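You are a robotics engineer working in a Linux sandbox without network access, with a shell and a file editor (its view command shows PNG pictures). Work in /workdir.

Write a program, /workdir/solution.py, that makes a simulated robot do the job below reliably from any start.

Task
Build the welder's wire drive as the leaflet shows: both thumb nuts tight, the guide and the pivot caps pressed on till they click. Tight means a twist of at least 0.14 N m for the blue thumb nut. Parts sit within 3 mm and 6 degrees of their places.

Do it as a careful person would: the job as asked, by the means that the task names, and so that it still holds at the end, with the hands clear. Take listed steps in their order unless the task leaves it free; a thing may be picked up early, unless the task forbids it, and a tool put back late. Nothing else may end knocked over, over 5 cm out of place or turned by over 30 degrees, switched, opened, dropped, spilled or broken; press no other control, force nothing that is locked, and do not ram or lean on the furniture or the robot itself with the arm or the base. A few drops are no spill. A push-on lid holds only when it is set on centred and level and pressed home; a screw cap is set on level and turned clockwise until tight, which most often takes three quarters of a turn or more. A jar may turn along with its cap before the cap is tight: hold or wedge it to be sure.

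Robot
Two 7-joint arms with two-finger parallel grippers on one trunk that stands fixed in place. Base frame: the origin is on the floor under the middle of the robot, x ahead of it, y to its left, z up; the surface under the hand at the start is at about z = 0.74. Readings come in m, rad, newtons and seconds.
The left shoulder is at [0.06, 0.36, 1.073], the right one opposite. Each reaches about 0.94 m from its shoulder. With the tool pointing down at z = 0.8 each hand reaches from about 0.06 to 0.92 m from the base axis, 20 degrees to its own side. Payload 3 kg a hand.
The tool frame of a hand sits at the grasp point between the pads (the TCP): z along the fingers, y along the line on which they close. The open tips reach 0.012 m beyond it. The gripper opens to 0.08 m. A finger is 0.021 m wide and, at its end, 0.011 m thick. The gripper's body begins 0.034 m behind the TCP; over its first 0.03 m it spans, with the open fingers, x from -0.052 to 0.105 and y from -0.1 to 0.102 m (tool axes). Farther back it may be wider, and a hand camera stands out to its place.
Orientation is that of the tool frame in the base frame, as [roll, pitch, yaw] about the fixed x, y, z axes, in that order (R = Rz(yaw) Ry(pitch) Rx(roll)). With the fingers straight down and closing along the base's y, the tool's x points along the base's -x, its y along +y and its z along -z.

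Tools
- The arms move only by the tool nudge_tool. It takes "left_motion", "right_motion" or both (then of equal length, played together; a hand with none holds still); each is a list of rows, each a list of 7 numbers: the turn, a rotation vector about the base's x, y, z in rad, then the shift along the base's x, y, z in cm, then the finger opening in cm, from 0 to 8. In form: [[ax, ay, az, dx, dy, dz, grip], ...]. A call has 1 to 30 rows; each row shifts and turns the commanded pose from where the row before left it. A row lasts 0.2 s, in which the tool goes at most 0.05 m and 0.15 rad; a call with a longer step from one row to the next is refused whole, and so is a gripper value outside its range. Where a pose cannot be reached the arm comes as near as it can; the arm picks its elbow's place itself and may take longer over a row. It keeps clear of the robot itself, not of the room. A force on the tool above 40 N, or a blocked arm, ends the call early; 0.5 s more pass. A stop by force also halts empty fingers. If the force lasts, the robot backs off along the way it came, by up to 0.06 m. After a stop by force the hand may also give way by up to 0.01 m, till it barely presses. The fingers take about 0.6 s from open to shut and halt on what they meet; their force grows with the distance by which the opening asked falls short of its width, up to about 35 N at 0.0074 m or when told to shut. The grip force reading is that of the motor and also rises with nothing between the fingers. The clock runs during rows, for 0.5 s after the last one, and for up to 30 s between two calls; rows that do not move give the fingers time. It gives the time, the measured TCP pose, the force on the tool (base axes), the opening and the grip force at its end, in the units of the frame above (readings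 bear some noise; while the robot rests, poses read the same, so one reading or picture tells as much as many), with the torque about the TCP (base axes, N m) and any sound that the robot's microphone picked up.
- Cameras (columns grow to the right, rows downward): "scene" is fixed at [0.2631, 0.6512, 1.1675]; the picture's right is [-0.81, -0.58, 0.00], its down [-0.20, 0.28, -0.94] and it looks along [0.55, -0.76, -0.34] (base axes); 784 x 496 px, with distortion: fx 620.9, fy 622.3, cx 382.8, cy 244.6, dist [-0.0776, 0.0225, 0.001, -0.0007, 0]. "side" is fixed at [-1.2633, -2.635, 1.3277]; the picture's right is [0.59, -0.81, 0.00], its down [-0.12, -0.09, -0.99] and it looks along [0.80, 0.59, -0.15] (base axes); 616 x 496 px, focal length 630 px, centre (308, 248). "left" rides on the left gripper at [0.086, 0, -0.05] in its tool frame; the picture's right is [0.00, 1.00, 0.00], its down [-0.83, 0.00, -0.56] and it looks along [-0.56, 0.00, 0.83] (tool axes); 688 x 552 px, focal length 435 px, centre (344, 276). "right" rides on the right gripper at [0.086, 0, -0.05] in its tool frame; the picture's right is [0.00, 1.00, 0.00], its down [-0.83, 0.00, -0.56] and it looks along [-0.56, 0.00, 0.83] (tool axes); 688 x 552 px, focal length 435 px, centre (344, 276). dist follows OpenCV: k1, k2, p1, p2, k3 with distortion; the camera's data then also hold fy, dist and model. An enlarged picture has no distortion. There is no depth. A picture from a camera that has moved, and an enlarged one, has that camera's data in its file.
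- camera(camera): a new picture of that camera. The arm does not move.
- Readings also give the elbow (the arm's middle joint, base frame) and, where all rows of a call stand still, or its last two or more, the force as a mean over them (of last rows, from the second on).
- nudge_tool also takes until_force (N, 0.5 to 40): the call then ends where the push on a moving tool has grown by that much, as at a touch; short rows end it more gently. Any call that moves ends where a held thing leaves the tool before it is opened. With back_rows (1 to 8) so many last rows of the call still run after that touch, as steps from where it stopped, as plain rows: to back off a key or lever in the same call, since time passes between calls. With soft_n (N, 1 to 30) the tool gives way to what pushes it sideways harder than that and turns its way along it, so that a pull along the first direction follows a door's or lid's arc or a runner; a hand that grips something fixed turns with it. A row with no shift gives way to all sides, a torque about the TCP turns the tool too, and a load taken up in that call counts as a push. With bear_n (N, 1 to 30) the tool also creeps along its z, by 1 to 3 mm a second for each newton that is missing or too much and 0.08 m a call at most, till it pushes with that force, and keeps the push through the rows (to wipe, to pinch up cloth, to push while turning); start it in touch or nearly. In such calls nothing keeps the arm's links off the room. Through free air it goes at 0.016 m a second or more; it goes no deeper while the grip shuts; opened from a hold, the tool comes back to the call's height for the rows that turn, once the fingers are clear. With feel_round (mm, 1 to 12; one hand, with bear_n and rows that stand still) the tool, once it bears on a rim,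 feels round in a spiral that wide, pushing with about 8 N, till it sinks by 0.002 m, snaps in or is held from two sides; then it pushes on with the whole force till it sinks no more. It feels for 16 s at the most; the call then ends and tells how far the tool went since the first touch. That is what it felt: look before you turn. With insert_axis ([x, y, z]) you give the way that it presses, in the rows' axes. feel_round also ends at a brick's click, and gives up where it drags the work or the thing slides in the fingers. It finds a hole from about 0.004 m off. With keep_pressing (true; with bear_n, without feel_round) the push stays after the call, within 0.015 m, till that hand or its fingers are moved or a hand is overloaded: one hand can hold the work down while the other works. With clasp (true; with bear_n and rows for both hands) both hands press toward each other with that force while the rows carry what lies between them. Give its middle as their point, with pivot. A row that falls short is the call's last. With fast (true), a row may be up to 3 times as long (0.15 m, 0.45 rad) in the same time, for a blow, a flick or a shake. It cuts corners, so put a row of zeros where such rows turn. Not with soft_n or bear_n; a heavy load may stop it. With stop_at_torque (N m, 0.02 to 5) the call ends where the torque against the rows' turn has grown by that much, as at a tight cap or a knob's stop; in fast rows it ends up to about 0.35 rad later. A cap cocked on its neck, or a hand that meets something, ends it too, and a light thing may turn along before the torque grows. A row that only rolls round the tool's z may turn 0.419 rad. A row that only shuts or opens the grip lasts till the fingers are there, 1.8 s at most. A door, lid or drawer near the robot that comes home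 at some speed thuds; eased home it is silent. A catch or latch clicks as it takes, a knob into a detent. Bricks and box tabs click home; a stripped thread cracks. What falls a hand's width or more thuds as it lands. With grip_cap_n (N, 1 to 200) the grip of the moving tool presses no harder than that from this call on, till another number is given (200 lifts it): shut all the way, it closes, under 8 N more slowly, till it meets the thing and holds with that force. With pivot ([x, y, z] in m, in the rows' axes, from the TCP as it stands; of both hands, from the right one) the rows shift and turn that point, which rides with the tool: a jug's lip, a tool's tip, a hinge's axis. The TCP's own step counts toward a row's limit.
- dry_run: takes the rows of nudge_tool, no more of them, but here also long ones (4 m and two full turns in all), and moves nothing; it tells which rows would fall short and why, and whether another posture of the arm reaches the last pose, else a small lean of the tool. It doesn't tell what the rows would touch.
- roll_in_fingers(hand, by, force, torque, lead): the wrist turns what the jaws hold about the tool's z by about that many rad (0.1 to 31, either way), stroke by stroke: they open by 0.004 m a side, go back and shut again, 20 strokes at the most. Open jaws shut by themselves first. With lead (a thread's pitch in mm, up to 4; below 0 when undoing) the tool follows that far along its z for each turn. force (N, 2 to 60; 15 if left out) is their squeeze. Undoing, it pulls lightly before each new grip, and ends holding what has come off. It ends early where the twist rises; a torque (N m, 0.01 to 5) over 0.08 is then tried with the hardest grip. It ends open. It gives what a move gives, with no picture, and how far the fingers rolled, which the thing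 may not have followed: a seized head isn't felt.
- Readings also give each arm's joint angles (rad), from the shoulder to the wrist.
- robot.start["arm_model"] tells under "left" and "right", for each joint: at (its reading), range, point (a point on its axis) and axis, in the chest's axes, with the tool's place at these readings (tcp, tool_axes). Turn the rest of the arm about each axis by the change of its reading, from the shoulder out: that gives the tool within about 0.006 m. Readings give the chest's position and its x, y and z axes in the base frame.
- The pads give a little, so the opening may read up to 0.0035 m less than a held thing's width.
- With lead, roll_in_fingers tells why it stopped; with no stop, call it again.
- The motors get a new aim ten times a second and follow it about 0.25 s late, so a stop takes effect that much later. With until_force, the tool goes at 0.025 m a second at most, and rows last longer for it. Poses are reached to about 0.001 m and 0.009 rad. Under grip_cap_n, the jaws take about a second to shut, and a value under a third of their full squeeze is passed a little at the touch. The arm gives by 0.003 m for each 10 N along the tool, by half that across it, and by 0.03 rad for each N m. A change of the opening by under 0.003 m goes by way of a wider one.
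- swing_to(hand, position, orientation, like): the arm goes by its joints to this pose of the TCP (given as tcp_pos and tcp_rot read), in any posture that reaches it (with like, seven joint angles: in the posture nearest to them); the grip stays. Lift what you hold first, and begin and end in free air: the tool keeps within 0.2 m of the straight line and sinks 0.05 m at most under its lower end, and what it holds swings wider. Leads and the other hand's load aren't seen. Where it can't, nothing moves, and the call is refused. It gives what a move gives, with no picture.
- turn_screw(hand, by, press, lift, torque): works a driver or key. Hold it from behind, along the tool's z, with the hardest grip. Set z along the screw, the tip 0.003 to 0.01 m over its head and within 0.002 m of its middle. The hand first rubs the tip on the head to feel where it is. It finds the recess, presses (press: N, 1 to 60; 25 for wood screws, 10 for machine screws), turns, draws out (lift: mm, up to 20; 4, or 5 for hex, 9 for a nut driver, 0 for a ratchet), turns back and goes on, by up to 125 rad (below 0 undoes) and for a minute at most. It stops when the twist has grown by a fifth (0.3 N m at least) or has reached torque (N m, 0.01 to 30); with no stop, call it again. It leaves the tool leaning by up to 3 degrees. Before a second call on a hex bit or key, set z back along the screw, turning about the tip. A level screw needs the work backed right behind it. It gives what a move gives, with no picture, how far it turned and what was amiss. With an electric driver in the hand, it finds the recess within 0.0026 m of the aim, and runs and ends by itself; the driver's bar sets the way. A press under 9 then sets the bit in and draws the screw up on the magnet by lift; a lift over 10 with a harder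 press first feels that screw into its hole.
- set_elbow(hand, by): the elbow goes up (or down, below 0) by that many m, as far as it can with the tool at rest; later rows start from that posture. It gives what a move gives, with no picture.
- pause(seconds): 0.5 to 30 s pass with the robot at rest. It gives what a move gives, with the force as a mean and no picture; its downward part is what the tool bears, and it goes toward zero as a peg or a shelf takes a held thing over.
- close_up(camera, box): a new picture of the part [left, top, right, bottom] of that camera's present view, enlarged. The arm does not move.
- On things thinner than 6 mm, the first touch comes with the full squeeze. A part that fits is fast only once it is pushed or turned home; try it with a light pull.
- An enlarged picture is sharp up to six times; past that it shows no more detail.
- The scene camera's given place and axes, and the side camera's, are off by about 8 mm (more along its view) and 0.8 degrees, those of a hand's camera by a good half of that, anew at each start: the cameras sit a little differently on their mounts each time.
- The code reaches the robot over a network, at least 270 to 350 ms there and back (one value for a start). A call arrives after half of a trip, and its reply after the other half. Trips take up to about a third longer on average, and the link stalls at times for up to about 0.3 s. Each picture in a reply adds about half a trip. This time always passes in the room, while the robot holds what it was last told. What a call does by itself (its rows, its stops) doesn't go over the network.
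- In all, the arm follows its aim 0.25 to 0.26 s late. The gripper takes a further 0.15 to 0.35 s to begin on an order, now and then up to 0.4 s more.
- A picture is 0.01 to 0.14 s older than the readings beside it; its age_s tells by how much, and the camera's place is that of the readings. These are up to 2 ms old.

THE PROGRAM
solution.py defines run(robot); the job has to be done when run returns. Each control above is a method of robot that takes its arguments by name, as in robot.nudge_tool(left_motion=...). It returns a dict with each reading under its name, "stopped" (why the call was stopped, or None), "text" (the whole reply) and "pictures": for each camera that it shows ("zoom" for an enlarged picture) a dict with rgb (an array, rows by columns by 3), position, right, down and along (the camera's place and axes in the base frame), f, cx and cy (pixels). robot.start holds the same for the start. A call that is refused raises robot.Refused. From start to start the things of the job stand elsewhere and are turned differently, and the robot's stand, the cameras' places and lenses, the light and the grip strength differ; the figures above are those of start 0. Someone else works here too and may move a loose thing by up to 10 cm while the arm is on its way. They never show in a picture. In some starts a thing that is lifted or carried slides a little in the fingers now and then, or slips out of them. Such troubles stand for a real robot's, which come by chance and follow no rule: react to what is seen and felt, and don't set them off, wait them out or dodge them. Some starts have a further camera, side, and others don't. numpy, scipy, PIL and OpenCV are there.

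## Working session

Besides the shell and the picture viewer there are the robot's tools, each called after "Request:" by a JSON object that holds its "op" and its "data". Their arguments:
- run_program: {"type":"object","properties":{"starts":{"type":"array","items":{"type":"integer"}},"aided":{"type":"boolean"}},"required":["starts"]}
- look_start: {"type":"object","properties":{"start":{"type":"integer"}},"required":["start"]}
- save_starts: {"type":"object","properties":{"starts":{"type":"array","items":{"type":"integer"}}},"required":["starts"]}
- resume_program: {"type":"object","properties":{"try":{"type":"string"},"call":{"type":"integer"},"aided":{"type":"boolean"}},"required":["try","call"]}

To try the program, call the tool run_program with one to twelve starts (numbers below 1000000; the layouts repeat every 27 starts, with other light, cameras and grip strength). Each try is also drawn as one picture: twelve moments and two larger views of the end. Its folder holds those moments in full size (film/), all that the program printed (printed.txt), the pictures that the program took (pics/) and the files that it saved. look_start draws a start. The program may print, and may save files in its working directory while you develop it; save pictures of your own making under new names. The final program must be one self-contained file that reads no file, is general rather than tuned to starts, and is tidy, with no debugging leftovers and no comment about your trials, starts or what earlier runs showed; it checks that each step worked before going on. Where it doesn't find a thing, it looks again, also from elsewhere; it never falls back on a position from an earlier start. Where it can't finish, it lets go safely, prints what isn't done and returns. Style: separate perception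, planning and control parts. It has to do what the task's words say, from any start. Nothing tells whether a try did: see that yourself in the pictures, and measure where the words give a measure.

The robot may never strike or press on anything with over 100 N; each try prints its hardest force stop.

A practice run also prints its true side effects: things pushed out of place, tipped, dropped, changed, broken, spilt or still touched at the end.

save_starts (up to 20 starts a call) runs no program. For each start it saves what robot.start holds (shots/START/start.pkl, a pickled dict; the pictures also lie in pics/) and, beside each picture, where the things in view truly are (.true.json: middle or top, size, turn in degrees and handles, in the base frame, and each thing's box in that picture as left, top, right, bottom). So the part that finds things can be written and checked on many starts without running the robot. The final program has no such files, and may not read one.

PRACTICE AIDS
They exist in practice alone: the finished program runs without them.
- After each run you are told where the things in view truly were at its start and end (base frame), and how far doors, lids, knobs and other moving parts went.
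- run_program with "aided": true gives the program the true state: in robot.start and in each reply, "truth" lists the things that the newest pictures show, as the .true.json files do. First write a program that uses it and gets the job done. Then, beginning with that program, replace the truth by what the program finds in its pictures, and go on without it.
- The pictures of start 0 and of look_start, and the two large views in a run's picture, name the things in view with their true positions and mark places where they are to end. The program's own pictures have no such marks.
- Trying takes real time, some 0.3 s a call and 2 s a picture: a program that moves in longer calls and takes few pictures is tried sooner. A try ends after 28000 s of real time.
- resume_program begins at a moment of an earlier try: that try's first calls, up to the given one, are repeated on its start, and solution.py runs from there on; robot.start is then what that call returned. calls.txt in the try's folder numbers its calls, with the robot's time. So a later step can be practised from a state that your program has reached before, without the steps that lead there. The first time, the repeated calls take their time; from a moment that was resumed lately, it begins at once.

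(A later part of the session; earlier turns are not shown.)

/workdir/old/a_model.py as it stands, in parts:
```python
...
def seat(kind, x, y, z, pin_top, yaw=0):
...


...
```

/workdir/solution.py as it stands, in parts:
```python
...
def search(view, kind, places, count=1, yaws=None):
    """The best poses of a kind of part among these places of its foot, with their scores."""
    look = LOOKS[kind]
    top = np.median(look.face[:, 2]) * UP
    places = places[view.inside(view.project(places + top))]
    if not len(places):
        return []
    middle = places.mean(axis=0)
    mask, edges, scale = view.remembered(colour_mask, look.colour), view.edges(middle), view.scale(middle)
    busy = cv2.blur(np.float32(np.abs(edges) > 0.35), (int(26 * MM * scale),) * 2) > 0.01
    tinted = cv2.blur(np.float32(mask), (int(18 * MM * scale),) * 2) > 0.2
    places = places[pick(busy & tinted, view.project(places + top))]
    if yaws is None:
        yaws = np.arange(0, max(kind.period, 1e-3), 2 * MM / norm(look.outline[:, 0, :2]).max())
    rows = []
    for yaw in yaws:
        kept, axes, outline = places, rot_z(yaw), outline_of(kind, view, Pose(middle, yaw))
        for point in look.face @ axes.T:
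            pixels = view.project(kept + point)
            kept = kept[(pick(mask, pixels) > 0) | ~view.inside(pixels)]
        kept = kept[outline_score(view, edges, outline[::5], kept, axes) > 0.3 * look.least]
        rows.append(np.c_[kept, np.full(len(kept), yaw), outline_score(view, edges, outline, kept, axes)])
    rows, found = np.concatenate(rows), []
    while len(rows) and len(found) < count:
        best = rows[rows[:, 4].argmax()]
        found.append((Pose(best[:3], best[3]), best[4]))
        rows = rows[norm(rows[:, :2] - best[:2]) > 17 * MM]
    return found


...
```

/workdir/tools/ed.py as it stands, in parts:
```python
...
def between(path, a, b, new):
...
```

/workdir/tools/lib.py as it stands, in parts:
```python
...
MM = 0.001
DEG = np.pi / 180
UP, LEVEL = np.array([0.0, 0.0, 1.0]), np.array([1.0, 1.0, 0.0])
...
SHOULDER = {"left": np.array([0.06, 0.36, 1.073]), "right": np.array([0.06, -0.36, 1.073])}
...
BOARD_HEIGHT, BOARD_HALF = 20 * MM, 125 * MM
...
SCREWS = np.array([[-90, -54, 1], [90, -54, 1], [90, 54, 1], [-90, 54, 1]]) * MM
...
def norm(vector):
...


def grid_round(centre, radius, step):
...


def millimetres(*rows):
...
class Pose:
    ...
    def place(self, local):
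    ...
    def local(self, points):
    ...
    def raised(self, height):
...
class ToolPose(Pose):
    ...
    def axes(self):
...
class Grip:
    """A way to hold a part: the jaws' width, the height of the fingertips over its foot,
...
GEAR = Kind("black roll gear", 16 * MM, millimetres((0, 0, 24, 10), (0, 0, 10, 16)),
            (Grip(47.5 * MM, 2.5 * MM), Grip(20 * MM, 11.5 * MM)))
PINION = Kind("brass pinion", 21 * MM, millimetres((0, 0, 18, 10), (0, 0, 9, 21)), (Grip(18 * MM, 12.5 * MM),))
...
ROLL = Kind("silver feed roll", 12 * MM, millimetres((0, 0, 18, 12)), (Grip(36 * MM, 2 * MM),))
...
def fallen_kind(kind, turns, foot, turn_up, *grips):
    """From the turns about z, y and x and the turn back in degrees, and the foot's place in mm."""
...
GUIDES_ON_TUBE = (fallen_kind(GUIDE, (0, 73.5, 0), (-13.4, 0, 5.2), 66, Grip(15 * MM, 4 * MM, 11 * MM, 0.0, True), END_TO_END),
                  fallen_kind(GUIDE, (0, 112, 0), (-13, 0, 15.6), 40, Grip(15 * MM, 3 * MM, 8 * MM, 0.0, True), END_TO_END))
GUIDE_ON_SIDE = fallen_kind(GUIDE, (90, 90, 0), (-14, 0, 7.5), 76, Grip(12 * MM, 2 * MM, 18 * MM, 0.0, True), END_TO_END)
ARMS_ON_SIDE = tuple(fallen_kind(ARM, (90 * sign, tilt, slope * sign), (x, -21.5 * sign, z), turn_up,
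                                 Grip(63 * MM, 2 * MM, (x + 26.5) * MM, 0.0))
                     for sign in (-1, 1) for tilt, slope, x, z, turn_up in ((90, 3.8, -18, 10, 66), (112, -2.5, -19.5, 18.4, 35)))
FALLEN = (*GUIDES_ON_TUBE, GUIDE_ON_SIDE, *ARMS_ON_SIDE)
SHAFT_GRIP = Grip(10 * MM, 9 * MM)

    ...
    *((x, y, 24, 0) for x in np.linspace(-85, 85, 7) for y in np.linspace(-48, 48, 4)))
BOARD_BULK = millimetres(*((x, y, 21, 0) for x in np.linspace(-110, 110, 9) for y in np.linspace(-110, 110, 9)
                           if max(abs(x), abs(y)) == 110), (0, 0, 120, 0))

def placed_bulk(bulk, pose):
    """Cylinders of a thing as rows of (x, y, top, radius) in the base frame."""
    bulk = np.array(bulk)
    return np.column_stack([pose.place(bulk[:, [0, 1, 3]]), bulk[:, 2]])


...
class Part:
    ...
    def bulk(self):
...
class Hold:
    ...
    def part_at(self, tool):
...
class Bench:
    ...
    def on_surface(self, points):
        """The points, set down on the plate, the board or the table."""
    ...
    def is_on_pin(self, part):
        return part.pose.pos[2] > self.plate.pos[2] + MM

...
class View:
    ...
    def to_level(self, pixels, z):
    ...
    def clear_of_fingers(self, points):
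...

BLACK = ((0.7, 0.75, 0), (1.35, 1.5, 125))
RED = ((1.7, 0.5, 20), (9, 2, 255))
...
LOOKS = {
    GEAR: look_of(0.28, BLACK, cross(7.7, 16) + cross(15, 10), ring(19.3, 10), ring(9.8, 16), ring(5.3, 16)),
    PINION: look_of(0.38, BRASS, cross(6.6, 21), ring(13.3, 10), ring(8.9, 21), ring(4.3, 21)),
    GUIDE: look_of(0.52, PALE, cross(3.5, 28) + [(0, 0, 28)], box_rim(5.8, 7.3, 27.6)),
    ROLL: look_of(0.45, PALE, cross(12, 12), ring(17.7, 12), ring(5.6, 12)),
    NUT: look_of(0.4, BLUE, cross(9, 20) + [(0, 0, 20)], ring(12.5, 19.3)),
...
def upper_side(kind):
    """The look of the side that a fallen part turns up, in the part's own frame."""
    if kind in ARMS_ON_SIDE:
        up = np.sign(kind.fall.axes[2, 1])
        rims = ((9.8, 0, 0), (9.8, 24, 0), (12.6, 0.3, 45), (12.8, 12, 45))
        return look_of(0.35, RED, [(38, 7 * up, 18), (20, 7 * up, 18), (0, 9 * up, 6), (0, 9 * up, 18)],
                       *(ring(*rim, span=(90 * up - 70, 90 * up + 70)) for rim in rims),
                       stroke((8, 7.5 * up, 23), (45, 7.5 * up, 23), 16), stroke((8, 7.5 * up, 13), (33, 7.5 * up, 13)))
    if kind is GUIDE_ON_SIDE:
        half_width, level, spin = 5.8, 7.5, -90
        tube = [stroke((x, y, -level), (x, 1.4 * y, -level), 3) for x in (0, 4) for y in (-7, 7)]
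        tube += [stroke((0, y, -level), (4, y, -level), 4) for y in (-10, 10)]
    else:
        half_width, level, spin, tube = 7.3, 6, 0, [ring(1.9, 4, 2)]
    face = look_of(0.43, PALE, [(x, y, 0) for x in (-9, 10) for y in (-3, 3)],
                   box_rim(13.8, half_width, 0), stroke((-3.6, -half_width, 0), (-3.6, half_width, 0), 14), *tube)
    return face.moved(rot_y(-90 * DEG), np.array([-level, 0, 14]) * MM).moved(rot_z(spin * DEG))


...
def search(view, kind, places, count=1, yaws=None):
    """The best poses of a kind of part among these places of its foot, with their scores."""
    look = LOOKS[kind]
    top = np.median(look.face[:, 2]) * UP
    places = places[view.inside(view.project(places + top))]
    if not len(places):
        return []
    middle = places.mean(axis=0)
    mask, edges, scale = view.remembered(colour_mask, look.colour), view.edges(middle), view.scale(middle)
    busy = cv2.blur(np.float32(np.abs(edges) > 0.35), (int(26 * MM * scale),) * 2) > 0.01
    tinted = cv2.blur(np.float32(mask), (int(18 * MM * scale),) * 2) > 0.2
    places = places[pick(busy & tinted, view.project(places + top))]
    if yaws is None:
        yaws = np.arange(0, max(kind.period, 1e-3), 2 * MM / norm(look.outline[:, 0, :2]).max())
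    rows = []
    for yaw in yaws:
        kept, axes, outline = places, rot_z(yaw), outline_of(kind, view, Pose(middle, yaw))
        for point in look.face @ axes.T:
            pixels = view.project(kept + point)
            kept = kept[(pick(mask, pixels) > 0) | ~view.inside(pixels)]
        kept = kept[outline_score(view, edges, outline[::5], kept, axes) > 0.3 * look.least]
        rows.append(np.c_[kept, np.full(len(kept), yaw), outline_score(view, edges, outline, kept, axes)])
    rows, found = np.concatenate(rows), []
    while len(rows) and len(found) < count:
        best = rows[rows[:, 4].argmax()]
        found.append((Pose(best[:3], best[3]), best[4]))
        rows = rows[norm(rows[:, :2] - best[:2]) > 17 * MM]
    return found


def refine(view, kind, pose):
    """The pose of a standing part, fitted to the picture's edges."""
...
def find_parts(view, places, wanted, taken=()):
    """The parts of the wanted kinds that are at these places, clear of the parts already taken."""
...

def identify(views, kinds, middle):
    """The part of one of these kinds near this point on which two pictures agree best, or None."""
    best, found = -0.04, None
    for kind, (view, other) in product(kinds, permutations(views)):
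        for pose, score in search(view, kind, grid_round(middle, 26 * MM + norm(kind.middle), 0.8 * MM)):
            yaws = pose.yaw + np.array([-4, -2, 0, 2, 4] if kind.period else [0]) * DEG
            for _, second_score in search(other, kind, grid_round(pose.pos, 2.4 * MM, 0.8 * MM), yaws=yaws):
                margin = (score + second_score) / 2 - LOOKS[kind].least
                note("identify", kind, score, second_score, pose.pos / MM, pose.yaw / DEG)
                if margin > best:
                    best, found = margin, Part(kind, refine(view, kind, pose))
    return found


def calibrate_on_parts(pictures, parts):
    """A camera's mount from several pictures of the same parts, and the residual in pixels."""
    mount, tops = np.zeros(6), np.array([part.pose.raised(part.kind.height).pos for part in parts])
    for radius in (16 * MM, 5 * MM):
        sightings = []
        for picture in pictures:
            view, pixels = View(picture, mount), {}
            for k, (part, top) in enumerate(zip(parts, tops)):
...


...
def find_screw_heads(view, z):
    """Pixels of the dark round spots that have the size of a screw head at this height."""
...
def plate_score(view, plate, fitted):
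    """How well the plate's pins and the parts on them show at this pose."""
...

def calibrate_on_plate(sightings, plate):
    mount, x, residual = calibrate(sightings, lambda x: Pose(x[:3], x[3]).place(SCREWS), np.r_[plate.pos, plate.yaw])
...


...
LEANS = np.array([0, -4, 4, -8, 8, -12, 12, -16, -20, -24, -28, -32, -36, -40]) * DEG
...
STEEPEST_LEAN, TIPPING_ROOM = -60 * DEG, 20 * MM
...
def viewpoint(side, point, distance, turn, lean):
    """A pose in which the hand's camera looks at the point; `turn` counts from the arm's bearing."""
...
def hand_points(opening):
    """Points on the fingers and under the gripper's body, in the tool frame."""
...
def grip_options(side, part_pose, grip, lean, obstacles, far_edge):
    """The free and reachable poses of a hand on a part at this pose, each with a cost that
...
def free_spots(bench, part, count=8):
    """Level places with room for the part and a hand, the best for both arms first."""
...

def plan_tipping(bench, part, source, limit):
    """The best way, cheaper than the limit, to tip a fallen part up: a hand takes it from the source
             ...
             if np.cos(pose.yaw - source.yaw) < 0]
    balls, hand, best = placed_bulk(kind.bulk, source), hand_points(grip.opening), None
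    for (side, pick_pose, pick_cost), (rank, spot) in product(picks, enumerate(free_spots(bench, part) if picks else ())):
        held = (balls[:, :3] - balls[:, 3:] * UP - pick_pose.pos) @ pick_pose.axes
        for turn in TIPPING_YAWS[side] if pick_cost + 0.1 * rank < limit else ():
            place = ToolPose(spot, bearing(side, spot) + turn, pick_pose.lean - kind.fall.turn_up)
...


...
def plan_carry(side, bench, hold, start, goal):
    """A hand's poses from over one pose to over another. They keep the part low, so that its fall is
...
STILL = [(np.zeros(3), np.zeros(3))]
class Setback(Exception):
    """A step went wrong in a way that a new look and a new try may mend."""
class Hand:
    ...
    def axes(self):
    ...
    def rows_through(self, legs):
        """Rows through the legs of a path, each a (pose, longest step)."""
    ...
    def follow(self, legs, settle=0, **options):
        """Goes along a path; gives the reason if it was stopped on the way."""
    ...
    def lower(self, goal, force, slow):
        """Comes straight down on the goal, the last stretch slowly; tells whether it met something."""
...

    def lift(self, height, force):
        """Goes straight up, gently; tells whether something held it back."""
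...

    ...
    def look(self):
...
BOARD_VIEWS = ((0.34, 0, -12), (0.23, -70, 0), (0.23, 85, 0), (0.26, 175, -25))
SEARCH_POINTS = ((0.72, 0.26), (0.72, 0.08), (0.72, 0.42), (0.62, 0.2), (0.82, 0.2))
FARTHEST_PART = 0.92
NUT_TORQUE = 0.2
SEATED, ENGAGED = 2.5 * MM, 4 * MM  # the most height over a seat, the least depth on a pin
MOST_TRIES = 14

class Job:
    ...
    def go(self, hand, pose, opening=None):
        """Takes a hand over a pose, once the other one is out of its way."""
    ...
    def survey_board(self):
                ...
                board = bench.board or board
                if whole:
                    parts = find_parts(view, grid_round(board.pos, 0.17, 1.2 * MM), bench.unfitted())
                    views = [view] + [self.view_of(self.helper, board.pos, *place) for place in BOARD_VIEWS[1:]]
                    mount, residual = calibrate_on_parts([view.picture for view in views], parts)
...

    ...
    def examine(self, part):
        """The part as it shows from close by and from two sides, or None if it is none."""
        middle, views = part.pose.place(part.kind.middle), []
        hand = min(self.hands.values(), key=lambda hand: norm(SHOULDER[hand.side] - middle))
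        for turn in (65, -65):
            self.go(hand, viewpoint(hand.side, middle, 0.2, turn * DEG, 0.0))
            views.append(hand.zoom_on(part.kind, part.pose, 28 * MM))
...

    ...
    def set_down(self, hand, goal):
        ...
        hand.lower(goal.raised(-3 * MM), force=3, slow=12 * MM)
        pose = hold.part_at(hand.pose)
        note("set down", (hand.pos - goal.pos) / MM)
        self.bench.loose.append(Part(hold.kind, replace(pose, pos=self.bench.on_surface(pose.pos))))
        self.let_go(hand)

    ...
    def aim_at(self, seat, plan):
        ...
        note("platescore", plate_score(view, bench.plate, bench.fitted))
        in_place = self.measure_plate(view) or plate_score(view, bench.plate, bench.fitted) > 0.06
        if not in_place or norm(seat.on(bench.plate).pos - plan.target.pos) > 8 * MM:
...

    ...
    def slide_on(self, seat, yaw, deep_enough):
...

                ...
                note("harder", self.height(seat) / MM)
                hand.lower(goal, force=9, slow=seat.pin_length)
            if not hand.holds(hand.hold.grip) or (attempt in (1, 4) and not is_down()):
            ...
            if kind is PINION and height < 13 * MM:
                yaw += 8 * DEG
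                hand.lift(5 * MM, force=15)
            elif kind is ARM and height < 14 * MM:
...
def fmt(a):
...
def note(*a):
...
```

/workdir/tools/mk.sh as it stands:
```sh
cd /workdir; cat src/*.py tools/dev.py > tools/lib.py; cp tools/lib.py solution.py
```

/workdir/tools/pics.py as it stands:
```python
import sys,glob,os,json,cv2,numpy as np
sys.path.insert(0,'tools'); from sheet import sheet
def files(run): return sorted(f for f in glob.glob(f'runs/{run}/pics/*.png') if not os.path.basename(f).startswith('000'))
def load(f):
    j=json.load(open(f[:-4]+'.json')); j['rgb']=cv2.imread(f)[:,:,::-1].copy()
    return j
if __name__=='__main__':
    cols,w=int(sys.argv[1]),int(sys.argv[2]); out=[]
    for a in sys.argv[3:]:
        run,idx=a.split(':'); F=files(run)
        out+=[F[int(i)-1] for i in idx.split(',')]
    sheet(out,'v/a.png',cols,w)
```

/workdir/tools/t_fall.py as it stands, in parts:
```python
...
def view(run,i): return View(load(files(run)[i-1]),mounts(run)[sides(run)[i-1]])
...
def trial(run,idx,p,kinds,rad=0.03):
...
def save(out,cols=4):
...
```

```bash
cd /workdir && python3 - <<'E'
import sys; sys.path.insert(0,'tools'); from ed import *
sub(A,'''FALLEN = (*GUIDES_ON_TUBE, GUIDE_ON_SIDE, *ARMS_ON_SIDE)
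''','''

def propped_disc(kind, tilt):
    """A wheel that lies with one side up on something. It falls flat when it is set down anew."""
    radius, thickness = np.array(kind.bulk[0][2:]) / MM
    sin, cos = np.sin(tilt * DEG), np.cos(tilt * DEG)
    width, tips = 2 * radius * MM, max(3, radius * sin + thickness / 2 * cos - 9) * MM
    grips = [Grip(width, tips, offset * MM, 0.0) for offset in (3, 8)] + [Grip(width, 3 * MM)] * (tilt < 30)
    return fallen_kind(kind, (0, tilt, 0), (-thickness / 2 * sin, 0, radius * sin), 0, *grips)


PROPPED = tuple(propped_disc(kind, tilt) for kind in (GEAR, PINION, ROLL) for tilt in range(17, 60, 10))
FALLEN = (*GUIDES_ON_TUBE, GUIDE_ON_SIDE, *ARMS_ON_SIDE, *PROPPED)
''')
between(A,"BOARD_BULK = ","\n\ndef placed_bulk",'''BOARD_BULK = millimetres((0, 0, 120, 0), *((x, y, radius, 0) for half, count, radius in ((117.5, 20, 9), (100, 7, 22))
                                           for x, y in product(np.linspace(-half, half, count), repeat=2)
                                           if max(abs(x), abs(y)) == half))
''')
sub(B,'''    if kind in ARMS_ON_SIDE:
        up = np''','''    if kind in PROPPED:
        return LOOKS[kind.standing]
    if kind in ARMS_ON_SIDE:
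        up = np''')
sub(B,'''def calibrate_on_plate(''','''def is_plate_at(view, plate, fitted):
    """Whether a screw, or else the pins, show where they are at this pose."""
    spots = view.to_level(find_screw_heads(view, plate.pos[2] + SCREWS[0, 2]), plate.pos[2] + SCREWS[0, 2])
    return (norm(spots[:, None] - plate.place(SCREWS)) < 2.5 * MM).any() or plate_score(view, plate, fitted) > 0.06


def calibrate_on_plate(''')
sub(J,"or plate_score(view, bench.plate, bench.fitted) > 0.06","or is_plate_at(view, bench.plate, bench.fitted)")
sub(J,'''        if whole:
            bench.board = board
        places''','''        if whole and (untouched or norm(board.pos - bench.board.pos) > 15 * MM):
            bench.board = board
        places''')
between(C,"def plan_tipping(","    balls, hand, best =",'''def tipping_picks(bench, kind, source, obstacles):
    """The ways to take a fallen part, as (side, grip, pose, cost). A hand that has to turn it
    comes with its camera toward the part's top."""
    turn_up = kind.fall.turn_up
    for side, (rank, grip), lean in product(SHOULDER, enumerate(kind.grips), np.array([20, 10, 0]) * DEG):
        for pose, cost in grip_options(side, source, grip, lean, obstacles, bench.far_edge):
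            if not turn_up or (np.cos(pose.yaw - source.yaw) < -0.5 and lean - turn_up >= STEEPEST_LEAN):
                yield side, grip, pose, cost + rank + lean / (16 * DEG) + max(0.0, LEANS.min() - lean + turn_up) / (8 * DEG)


def plan_tipping(bench, part, source, limit):
    """The best way, cheaper than the limit, to tip a fallen part up: a hand takes it from the source
    pose and leans over backward at a free spot."""
    kind, obstacles = part.kind, bench.obstacles(but=part)
    picks = sorted(tipping_picks(bench, kind, source, obstacles), key=lambda way: way[3])
''')
sub(C,'''    balls, hand, best = placed_bulk(kind.bulk, source), hand_points(grip.opening), None
    for (side, pick_pose, pick_cost), (rank, spot) in product(picks, enumerate(free_spots(bench, part) if picks else ())):
        held = (balls[:, :3] - balls[:, 3:] * UP - pick_pose.pos) @ pick_pose.axes
''','''    balls, best = placed_bulk(kind.bulk, source), None
    for (side, grip, pick_pose, pick_cost), (rank, spot) in product(picks, enumerate(free_spots(bench, part) if picks else ())):
        held, hand = (balls[:, :3] - balls[:, 3:] * UP - pick_pose.pos) @ pick_pose.axes, hand_points(grip.opening)
''')
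sub(D,'''    def lift(self, height, force):''','''    def work_down(self, goal, swing, force):
        """Presses on toward the goal, while it turns to and fro by this angle."""
        heights = np.arange(self.aim_pos[2] - goal.pos[2], 0, -1.6 * MM)[1:]
        legs = [(replace(goal.raised(height), yaw=goal.yaw + swing * (-1) ** k), 2 * MM) for k, height in enumerate(heights)]
        self.follow([*legs, (goal, 2 * MM)], until_force=force)

    def lift(self, height, force):''')
sub(J,"hand.lower(goal, force=9, slow=seat.pin_length)","hand.work_down(goal, MESHING_SWING * (kind is PINION), force=9)")
sub(J,'''                yaw += 8 * DEG
                hand.lift(5 * MM, force=15)''','''                yaw += MESHING_SWING * (-1) ** attempt
                hand.lift(8 * MM, force=15)''')
sub(J,"NUT_TORQUE = 0.2\n","NUT_TORQUE = 0.2\nMESHING_SWING = 11 * DEG\n")
sub(J,'''        pose = hold.part_at(hand.pose)
        note("set down", (hand.pos - goal.pos) / MM)
        self.bench.loose.append(Part(hold.kind, replace(pose, pos=self.bench.on_surface(pose.pos))))
''','''        part = Part(hold.kind, hold.part_at(hand.pose))
        note("set down", (hand.pos - goal.pos) / MM)
        if not self.bench.is_on_pin(part):
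            part.pose.pos = self.bench.on_surface(part.pose.pos)
        self.bench.loose.append(part)
''')
sub(A,"return part.pose.pos[2] > self.plate.pos[2] + MM","return part.pose.pos[2] > self.plate.pos[2] + 3 * MM")
E
cat > tools/drops.py <<'E'
# dev only: the hand opens by itself at a random point of a carry, to exercise the recovery
_carry=Job.carry; RNG=[None]; DROPPED={}; DROP_P=0.75
def _dropping_carry(self,hand,goal):
    if RNG[0] is None: RNG[0]=np.random.default_rng(int(self.bench.plate.pos[0]*1e6))
    rng=RNG[0]; key=len(self.bench.fitted); hold=hand.hold
    to_seat=hold.part_at(goal).pos[2]>self.bench.plate.pos[2]-2*MM
    if key in DROPPED or not to_seat or hold.kind.fall: return _carry(self,hand,goal)
    DROPPED[key]=1
    if rng.random()>DROP_P: return _carry(self,hand,goal)
    path=plan_carry(hand.side,self.bench,hold,hand.pose,goal)
    rows=hand.rows_through([(path[0],15*MM)]+[(p,25*MM) for p in path[1:]])[:28]
    pos=hand.aim_pos+np.cumsum([r[1] for r in rows],axis=0)
    k=int(rng.integers(1,len(rows)))
    if DROP_MODE=='edge':
        out=np.abs(self.bench.board.local(pos)[:,:2]).max(axis=1)>BOARD_HALF
        k=max(0,int(out.argmax())-1-int(rng.integers(0,2)))
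    rows=(rows+STILL*4)[:k+4][:30]
    motion=[[*map(float,t),*map(float,100*s),float(100*(hold.grip.opening if i>=k else 0))] for i,(t,s) in enumerate(rows)]
    hand.reply=self.robot.nudge_tool(**{f'{hand.side}_motion':motion}); hand.opening_asked=hold.grip.opening
    hand.aim_pos,hand.aim_axes=hand.pos,hand.axes; hand.hold=None
    note('DROPTEST',hold.kind,pos[min(k+1,len(pos)-1)]/MM,'pic',NPIC[0])
    raise Setback('let fall')
Job.carry=_dropping_carry
DROP_MODE='any'
E
sh tools/mk.sh; cat > tools/t_prop.py <<'E'
from t_fall import *
import time
run='021_start253'
GS=[k for k in LOOKS if k.standing is GEAR]
t=time.time(); out=trial(run,[24,25,36,37,53,54],[0.664,0.072,0.74],GS,0.04); print(time.time()-t)
save(out,3)
for i in (19,21,23):
    v=view(run,i); places=grid_round(np.array([0.72,0.1,0.74]),0.38,1.2*MM)
    for K in (GEAR,PINION,ROLL):
        t=time.time(); r=find_parts(v,places[v.clear_of_fingers(places)],[k for k in PROPPED if k.standing is K]); print(i,K.name,round(time.time()-t,1),[(fmt(p.kind),np.round(p.pose.pos*1000).tolist()) for p in r])
E
cd tools && python3 t_prop.py | sed 's/np.float64//g'
```

```text
24 [('gear', (0.34), [663.3, 79.8], 0), ('gearF7', (0.44), [662.6, 74.0], 99), ('gearF8', (0.45), [664.2, 71.2], 115), ('gearF9', (0.39), [662.6, 68.3], 104), ('gearF10', (0.33), [666.9, 67.3], 124), ('gearF11', (0.34), [661.5, 83.8], 272)]
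25 [('gear', (0.26), [664.5, 77.3], 0), ('gearF7', (0.43), [664.5, 74.6], 110), ('gearF8', (0.47), [663.4, 70.9], 106), ('gearF9', (0.46), [664.0, 69.0], 115), ('gearF10', (0.32), [664.8, 66.6], 114), ('gearF11', (0.32), [662.7, 70.8], 65)]
36 [('gear', (0.36), [661.8, 72.6], 0), ('gearF7', (0.46), [663.0, 68.2], 92), ('gearF8', (0.59), [662.6, 70.1], 104), ('gearF9', (0.57), [662.7, 69.8], 103), ('gearF10', (0.45), [656.5, 71.2], 44), ('gearF11', (0.47), [692.1, 82.7], 280)]
37 [('gear', (0.29), [661.4, 74.7], 0), ('gearF7', (0.34), [660.4, 74.8], 82), ('gearF8', (0.46), [662.2, 69.9], 101), ('gearF9', (0.44), [662.3, 70.3], 103), ('gearF10', (0.45), [662.6, 70.1], 104), ('gearF11', (0.44), [635.2, 80.5], 300)]
53 [('gear', (0.42), [662.5, 69.5], 0), ('gearF7', (0.46), [662.4, 69.5], 102), ('gearF8', (0.62), [662.4, 70.1], 106), ('gearF9', (0.59), [662.4, 70.0], 105), ('gearF10', (0.42), [656.1, 69.2], 60), ('gearF11', (0.45), [690.4, 84.9], 293)]
54 [('gear', (0.25), [660.6, 74.7], 0), ('gearF7', (0.31), [662.1, 69.6], 106), ('gearF8', (0.47), [662.0, 70.0], 104), ('gearF9', (0.43), [661.7, 70.8], 103), ('gearF10', (0.41), [659.5, 70.8], 85), ('gearF11', (0.38), [664.4, 71.2], 121)]
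10.892775297164917
19 black roll gear 7.6 [('gearF10', [677.0, 294.0, 740.0]), ('gearF11', [736.0, 100.0, 740.0]), ('gearF8', [663.0, 69.0, 740.0]), ('gearF7', [749.0, 18.0, 740.0]), ('gearF9', [729.0, 231.0, 740.0])]
19 brass pinion 5.7 [('pinionF16', [763.0, 96.0, 740.0]), ('pinionF15', [699.0, 80.0, 740.0]), ('pinionF14', [665.0, -77.0, 740.0])]
19 silver feed roll 8.0 [('rollF21', [760.0, 96.0, 740.0]), ('rollF20', [737.0, 230.0, 740.0]), ('rollF19', [779.0, 248.0, 740.0])]
21 black roll gear 0.2 []
21 brass pinion 0.8 [('pinionF12', [885.0, -132.0, 740.0])]
21 silver feed roll 0.9 [('rollF21', [891.0, -113.0, 740.0])]
23 black roll gear 0.2 []
23 brass pinion 0.9 []
23 silver feed roll 1.2 [('rollF19', [810.0, -157.0, 740.0]), ('rollF21', [884.0, -147.0, 740.0])]
```

View /workdir/v/a.png

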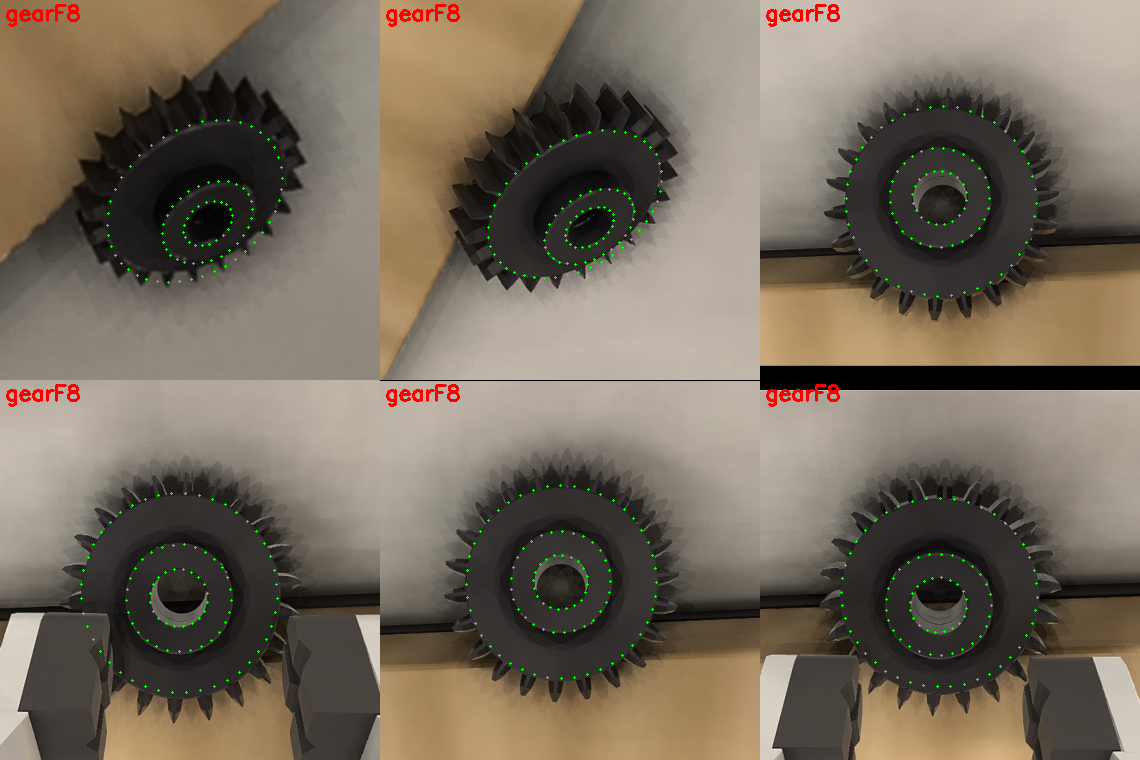

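```bash
cd /workdir && python3 - <<'E'
import sys; sys.path.insert(0,'tools'); from ed import *
sub(B,'''        for point in look.face @ axes.T:
''','''        if kind in PROPPED:
            kept = kept[(view.origin - kept) @ axes @ kind.fall.axes[:, 2] > FACING * norm(view.origin - kept)]
        for point in look.face @ axes.T:
''')
sub(B,'''BLACK = (''','''FACING = 0.7  # the least cosine between a tilted wheel's axis and the line of sight
BLACK = (''')
sub(B,'''        return LOOKS[kind.standing]
''','''        return replace(LOOKS[kind.standing], least=LOOKS[kind.standing].least + 0.05)
''')
between(B,"def identify(views, kinds, middle):","def calibrate_on_parts",'''def identify(views, kinds, middle):
    """The part of one of these kinds near this point on which two of the pictures agree best, or None."""
    best, found = -0.04, None
    for kind, view in product(kinds, views):
        for pose, score in search(view, kind, grid_round(middle, 26 * MM + norm(kind.middle), 0.8 * MM)):
            places = grid_round(pose.pos, 2.4 * MM, 0.8 * MM)
            yaws = pose.yaw + np.array([-4, -2, 0, 2, 4] if kind.period else [0]) * DEG
            for _, second_score in chain(*(search(other, kind, places, yaws=yaws) for other in views if other is not view)):
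                margin = (score + second_score) / 2 - LOOKS[kind].least
                note("identify", kind, score, second_score, pose.pos / MM, pose.yaw / DEG)
                if margin > best:
                    best, found = margin, Part(kind, refine(view, kind, pose))
    return found


''')
sub(J,'''        for turn in (65, -65):
            self.go(hand, viewpoint(hand.side, middle, 0.2, turn * DEG, 0.0))''','''        for turn, lean in EXAMINING_VIEWS:
            self.go(hand, viewpoint(hand.side, middle, 0.2, turn * DEG, lean * DEG))''')
sub(J,'from close by and from two sides','from close by and from three sides')
sub(J,"SEARCH_POINTS =","EXAMINING_VIEWS = ((70, 0), (0, -28), (-70, 0))\nSEARCH_POINTS =")
E
sh tools/mk.sh; cd tools && python3 t_prop.py | sed 's/np.float64//g' | tail -n +7
```

```text
6.741046667098999
19 black roll gear 2.6 [('gearF8', [663.0, 69.0, 740.0]), ('gearF7', [749.0, 18.0, 740.0]), ('gearF10', [743.0, 305.0, 740.0])]
19 brass pinion 1.6 []
19 silver feed roll 3.2 []
21 black roll gear 0.2 []
21 brass pinion 0.5 [('pinionF12', [885.0, -132.0, 740.0])]
21 silver feed roll 0.5 []
23 black roll gear 0.2 []
23 brass pinion 0.6 []
23 silver feed roll 0.7 [('rollF19', [810.0, -157.0, 740.0])]
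```

```bash
cd /workdir && python3 - <<'E'
import sys; sys.path.insert(0,'tools'); from ed import *
sub(B,'''    if yaws is None:
        yaws = np.arange''','''    must_face = yaws is None and kind in PROPPED
    if yaws is None:
        yaws = np.arange''')
sub(B,'''        if kind in PROPPED:
            kept = kept[(view''','''        if must_face:
            kept = kept[(view''')
E
sh tools/mk.sh; cat tools/drops.py >> solution.py; cat > tools/d.sh <<'E'
#!/bin/sh
# drop test summary
for f in runs/$1_start*/notes.txt; do echo "== $(basename $(dirname $f)) $(head -1 $(dirname $f)/printed.txt | cut -c1-80)"; awk '/^pic /{pic=$2} /^DROPTEST/{if(on)print " ..."; sub(/^DROPTEST /,""); printf "  L%d %s:", NR, $0; on=1; ex=0; next} on&&/^identify/{if(pic!=lp){ex++; lp=pic}} on&&/^PLAN/{if(ex)printf " ex%d", ex; ex=0; if($3=="None")printf " NOPLAN"; else {k=""; if(match($0,/[a-z]+F[0-9]+/))k=substr($0,RSTART,RLENGTH); match($0,/at \[[^]]*\]/); at=substr($0,RSTART+3,RLENGTH-3); printf " %s%s%s", ($0~/seat True/?"fit":"move"), k, at}} on&&/^SETBACK/&&!/let fall/{printf " !%s", substr($0,length($0)-16)} on&&/^SEEN/{printf " seen%s", $3; if($3!="None"&&$3<3.2){print " OK p" pic; on=0}} END{if(on)print " END p" pic}' $f | tr -s ' ' | sed 's/\.[0-9]*\([] ]\)/\1/g' | cut -c1-420; done
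E
```

```text
(no output)
```

Request:
{"op": "run_program", "data": {"starts": [253,216,244,252]}}

```text
start 253: the program ran to its end; ended at 537 s after 258 calls; force stops 10, the hardest at 40 N; side effects: none; picture: runs/022_start253/film.png
truly, at the start (base frame, m): drive plate middle [0.772, 0.313, 0.787], turned -151.0 degrees; brass pinion middle [0.667, -0.096, 0.77], turned 153.0 degrees; black roll gear middle [0.653, 0.01, 0.768], turned -77.0 degrees; silver feed roll middle [0.688, -0.161, 0.766], turned -77.0 degrees; red pressure arm middle [0.828, 0.042, 0.773], turned -77.0 degrees; black roll gear middle [0.731, 0.028, 0.768], turned -77.0 degrees; silver feed roll middle [0.805, -0.149, 0.766], turned 129.0 degrees; red pressure arm middle [0.853, -0.065, 0.773], turned -77.0 degrees; blue thumb nut middle [0.789, -0.081, 0.77], turned -168.0 degrees; yellow pivot cap middle [0.781, 0.058, 0.767], turned -43.0 degrees; blue thumb nut middle [0.783, -0.025, 0.77], turned -69.0 degrees; yellow pivot cap middle [0.876, -0.129, 0.767], turned 34.0 degrees; white wire guide middle [0.735, -0.101, 0.774], turned -5.0 degrees; drive parts board middle [0.755, -0.053, 0.75], turned -77.0 degrees
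truly, at the end (base frame, m): drive plate middle [0.771, 0.313, 0.787], turned -152.0 degrees; brass pinion middle [0.742, 0.367, 0.796], turned 48.0 degrees; black roll gear middle [0.78, 0.36, 0.794], turned -77.0 degrees; silver feed roll middle [0.688, -0.161, 0.766], turned -77.0 degrees; red pressure arm middle [0.828, 0.042, 0.773], turned -77.0 degrees; black roll gear middle [0.727, 0.331, 0.794], turned -121.0 degrees; silver feed roll middle [0.805, -0.149, 0.766], turned 129.0 degrees; red pressure arm middle [0.853, -0.065, 0.773], turned -77.0 degrees; blue thumb nut middle [0.789, -0.081, 0.77], turned -168.0 degrees; yellow pivot cap middle [0.781, 0.058, 0.767], turned -43.0 degrees; blue thumb nut middle [0.783, -0.025, 0.77], turned -69.0 degrees; yellow pivot cap middle [0.876, -0.129, 0.767], turned 34.0 degrees; white wire guide middle [0.72, 0.181, 0.754], turned 16.0 degrees
Stopped: the fingers met something beside the white wire guide
Not done: white wire guide at (0, 11) mm on the plate
Not done: silver feed roll at (-30, -8) mm on the plate
Not done: silver feed roll at (30, -8) mm on the plate
Not done: blue thumb nut at (-30, -8) mm on the plate
Not done: blue thumb nut at (30, -8) mm on the plate
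Not done: red pressure arm at (-75, 24) mm on the plate
Not done: red pressure arm at (75, 24) mm on the plate
Not done: yellow pivot cap at (-75, 24) mm on the plate
Not done: yellow pivot cap at (75, 24) mm on the plate

start 216: the program ran to its end; ended at 864 s after 380 calls; force stops 0; side effects: none; picture: runs/022_start216/film.png
truly, at the start (base frame, m): drive plate middle [0.759, 0.191, 0.787], turned 15.0 degrees; brass pinion middle [0.714, -0.11, 0.77], turned 173.0 degrees; black roll gear middle [0.768, -0.007, 0.768], turned 96.0 degrees; silver feed roll middle [0.69, -0.179, 0.766], turned -110.0 degrees; red pressure arm middle [0.906, -0.103, 0.773], turned 160.0 degrees; black roll gear middle [0.848, -0.035, 0.768], turned 145.0 degrees; silver feed roll middle [0.756, -0.202, 0.766], turned -110.0 degrees; red pressure arm middle [0.88, -0.187, 0.773], turned -110.0 degrees; blue thumb nut middle [0.753, -0.072, 0.77], turned -114.0 degrees; yellow pivot cap middle [0.791, -0.17, 0.767], turned 147.0 degrees; blue thumb nut middle [0.83, -0.138, 0.77], turned -110.0 degrees; yellow pivot cap middle [0.839, -0.235, 0.767], turned -74.0 degrees; white wire guide middle [0.803, -0.088, 0.774], turned 19.0 degrees
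truly, at the end (base frame, m): drive plate middle [0.759, 0.191, 0.787], turned 15.0 degrees; brass pinion middle [0.775, 0.133, 0.796], turned 172.0 degrees; black roll gear middle [0.74, 0.148, 0.794], turned 21.0 degrees; silver feed roll middle [0.69, -0.179, 0.766], turned -110.0 degrees; red pressure arm middle [0.906, -0.103, 0.773], turned 160.0 degrees; black roll gear middle [0.798, 0.164, 0.794], turned 138.0 degrees; silver feed roll middle [0.756, -0.202, 0.766], turned -110.0 degrees; red pressure arm middle [0.88, -0.187, 0.773], turned -110.0 degrees; blue thumb nut middle [0.753, -0.072, 0.77], turned -114.0 degrees; yellow pivot cap middle [0.791, -0.17, 0.767], turned 147.0 degrees; blue thumb nut middle [0.83, -0.138, 0.77], turned -110.0 degrees; yellow pivot cap middle [0.839, -0.235, 0.767], turned -74.0 degrees; white wire guide middle [0.779, 0.06, 0.754], turned 24.0 degrees
Stopped: the fingers met something beside the white wire guide
Not done: white wire guide at (0, 11) mm on the plate
Not done: silver feed roll at (-30, -8) mm on the plate
Not done: silver feed roll at (30, -8) mm on the plate
Not done: blue thumb nut at (-30, -8) mm on the plate
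Not done: blue thumb nut at (30, -8) mm on the plate
Not done: red pressure arm at (-75, 24) mm on the plate
Not done: red pressure arm at (75, 24) mm on the plate
Not done: yellow pivot cap at (-75, 24) mm on the plate
Not done: yellow pivot cap at (75, 24) mm on the plate

start 244: the program ran to its end; ended at 222 s after 71 calls; force stops 0; side effects: none; picture: runs/022_start244/film.png
truly, at the start (base frame, m): drive plate middle [0.646, 0.218, 0.787], turned 90.0 degrees; brass pinion middle [0.628, -0.066, 0.77], turned -90.0 degrees; black roll gear middle [0.619, 0.033, 0.768], turned 163.0 degrees; silver feed roll middle [0.628, -0.151, 0.766], turned -90.0 degrees; red pressure arm middle [0.809, 0.015, 0.773], turned -90.0 degrees; black roll gear middle [0.712, 0.024, 0.768], turned -90.0 degrees; silver feed roll middle [0.698, -0.151, 0.766], turned -90.0 degrees; red pressure arm middle [0.81, -0.095, 0.773], turned -90.0 degrees; blue thumb nut middle [0.702, -0.033, 0.77], turned 115.0 degrees; yellow pivot cap middle [0.673, -0.097, 0.767], turned -15.0 degrees; blue thumb nut middle [0.761, -0.16, 0.77], turned -118.0 degrees; yellow pivot cap middle [0.752, -0.117, 0.767], turned 38.0 degrees; white wire guide middle [0.617, -0.021, 0.774], turned -78.0 degrees; drive parts board middle [0.718, -0.061, 0.75], turned -90.0 degrees
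truly, at the end (base frame, m): drive plate middle [0.646, 0.218, 0.787], turned 90.0 degrees; brass pinion middle [0.628, -0.066, 0.77], turned -90.0 degrees; black roll gear middle [0.683, 0.188, 0.794], turned 144.0 degrees; silver feed roll middle [0.628, -0.151, 0.766], turned -90.0 degrees; red pressure arm middle [0.809, 0.015, 0.773], turned -90.0 degrees; black roll gear middle [0.705, 0.084, 0.758], turned -89.0 degrees; silver feed roll middle [0.698, -0.151, 0.766], turned -90.0 degrees; red pressure arm middle [0.81, -0.095, 0.773], turned -90.0 degrees; blue thumb nut middle [0.702, -0.033, 0.77], turned 115.0 degrees; yellow pivot cap middle [0.673, -0.097, 0.767], turned -15.0 degrees; blue thumb nut middle [0.761, -0.16, 0.77], turned -118.0 degrees; yellow pivot cap middle [0.752, -0.117, 0.767], turned 38.0 degrees; white wire guide middle [0.617, -0.021, 0.774], turned -78.0 degrees
Stopped: no hand can take a black roll gear
Not done: black roll gear at (30, -8) mm on the plate
Not done: brass pinion at (0, -32) mm on the plate
Not done: white wire guide at (0, 11) mm on the plate
Not done: silver feed roll at (-30, -8) mm on the plate
Not done: silver feed roll at (30, -8) mm on the plate
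Not done: blue thumb nut at (-30, -8) mm on the plate
Not done: blue thumb nut at (30, -8) mm on the plate
Not done: red pressure arm at (-75, 24) mm on the plate
Not done: red pressure arm at (75, 24) mm on the plate
Not done: yellow pivot cap at (-75, 24) mm on the plate
Not done: yellow pivot cap at (75, 24) mm on the plate

start 252: the program ran to its end; ended at 959 s after 391 calls; force stops 0; side effects: none; picture: runs/022_start252/film.png
truly, at the start (base frame, m): drive plate middle [0.654, 0.286, 0.787], turned -78.0 degrees; brass pinion middle [0.608, 0.005, 0.77], turned -53.0 degrees; black roll gear middle [0.6, 0.092, 0.768], turned -102.0 degrees; silver feed roll middle [0.624, -0.095, 0.766], turned -87.0 degrees; red pressure arm middle [0.797, 0.081, 0.773], turned -87.0 degrees; black roll gear middle [0.699, 0.084, 0.768], turned -87.0 degrees; silver feed roll middle [0.684, -0.101, 0.766], turned 10.0 degrees; red pressure arm middle [0.799, -0.067, 0.773], turned 96.0 degrees; blue thumb nut middle [0.694, 0.024, 0.77], turned 10.0 degrees; yellow pivot cap middle [0.724, -0.036, 0.767], turned -170.0 degrees; blue thumb nut middle [0.782, 0.005, 0.77], turned -38.0 degrees; yellow pivot cap middle [0.757, -0.098, 0.767], turned -87.0 degrees; white wire guide middle [0.735, 0.035, 0.774], turned -63.0 degrees; drive parts board middle [0.709, -0.001, 0.75], turned -87.0 degrees
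truly, at the end (base frame, m): drive plate middle [0.654, 0.286, 0.787], turned -78.0 degrees; brass pinion middle [0.608, 0.005, 0.77], turned -53.0 degrees; black roll gear middle [0.612, 0.308, 0.794], turned -82.0 degrees; silver feed roll middle [0.624, -0.095, 0.766], turned -87.0 degrees; red pressure arm middle [0.797, 0.081, 0.773], turned -87.0 degrees; black roll gear middle [0.745, 0.219, 0.748], turned 70.0 degrees; silver feed roll middle [0.684, -0.101, 0.766], turned 10.0 degrees; red pressure arm middle [0.799, -0.067, 0.773], turned 96.0 degrees; blue thumb nut middle [0.694, 0.024, 0.77], turned 10.0 degrees; yellow pivot cap middle [0.724, -0.036, 0.767], turned -170.0 degrees; blue thumb nut middle [0.782, 0.005, 0.77], turned -38.0 degrees; yellow pivot cap middle [0.757, -0.098, 0.767], turned -87.0 degrees; white wire guide middle [0.735, 0.035, 0.774], turned -63.0 degrees
Stopped: let fall
Not done: black roll gear at (30, -8) mm on the plate
Not done: brass pinion at (0, -32) mm on the plate
Not done: white wire guide at (0, 11) mm on the plate
Not done: silver feed roll at (-30, -8) mm on the plate
Not done: silver feed roll at (30, -8) mm on the plate
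Not done: blue thumb nut at (-30, -8) mm on the plate
Not done: blue thumb nut at (30, -8) mm on the plate
Not done: red pressure arm at (-75, 24) mm on the plate
Not done: red pressure arm at (75, 24) mm on the plate
Not done: yellow pivot cap at (-75, 24) mm on the plate
Not done: yellow pivot cap at (75, 24) mm on the plate
```

```bash
cd /workdir && sh tools/d.sh 022
```

```text
== 022_start216 Stopped: the fingers met something beside the white wire guide
 L361 guide [783 78 836] pic 63: ex1 move[778 60 771] ! white wire guide ex1 move[778 60 771] ! white wire guide ex1 move[778 60 771] ! white wire guide ex1 move[778 60 771] ! white wire guide ex1 move[779 60 771] ! white wire guide ex1 move[779 60 771] !sn't where it was ex1 move[778 60 771] ! white wire guide ex1 move[778 60 771] ! white wire guide ex1 move[778 60 771] ! white wire guide ex1 move[778 60 771] ! whit
== 022_start244 Stopped: no hand can take a black roll gear
 L143 gear [700 97 838] pic 13: ex1 movegearF8[703 83 761] !n black roll gear ex1 fit[620 32 775] seen-1 OK p30
== 022_start252 Stopped: let fall
 L142 gear [663 166 860] pic 13: ex2 fit[600 93 775] seen0 OK p32
 L501 gear [694 196 860] pic 83: ex17 NOPLAN END p170
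== 022_start253 Stopped: the fingers met something beside the white wire guide
 L144 gear [714 122 784] pic 13: ex2 fit[654 9 775] seen0 OK p30
 L251 gear [708 177 786] pic 33: ex2 fit[709 167 755] seen-0 OK p50
 L351 pinion [659 245 853] pic 53: ex3 fit[656 235 766] seen0 OK p70
 L456 guide [724 201 826] pic 73: ex1 fit[718 181 769] ! the measured one fit[718 181 769] ! the measured one fit[718 181 769] ! the measured one fit[718 181 769] ! the measured one fit[718 181 769] ! white wire guide ex1 move[717 181 771] ! white wire guide ex1 fit[718 181 769] ! the measured one fit[718 181 769] ! the measured one fit[718 181 769] ! the measured one fit[718 181 769] ! the measured one fit[718 181 7
```

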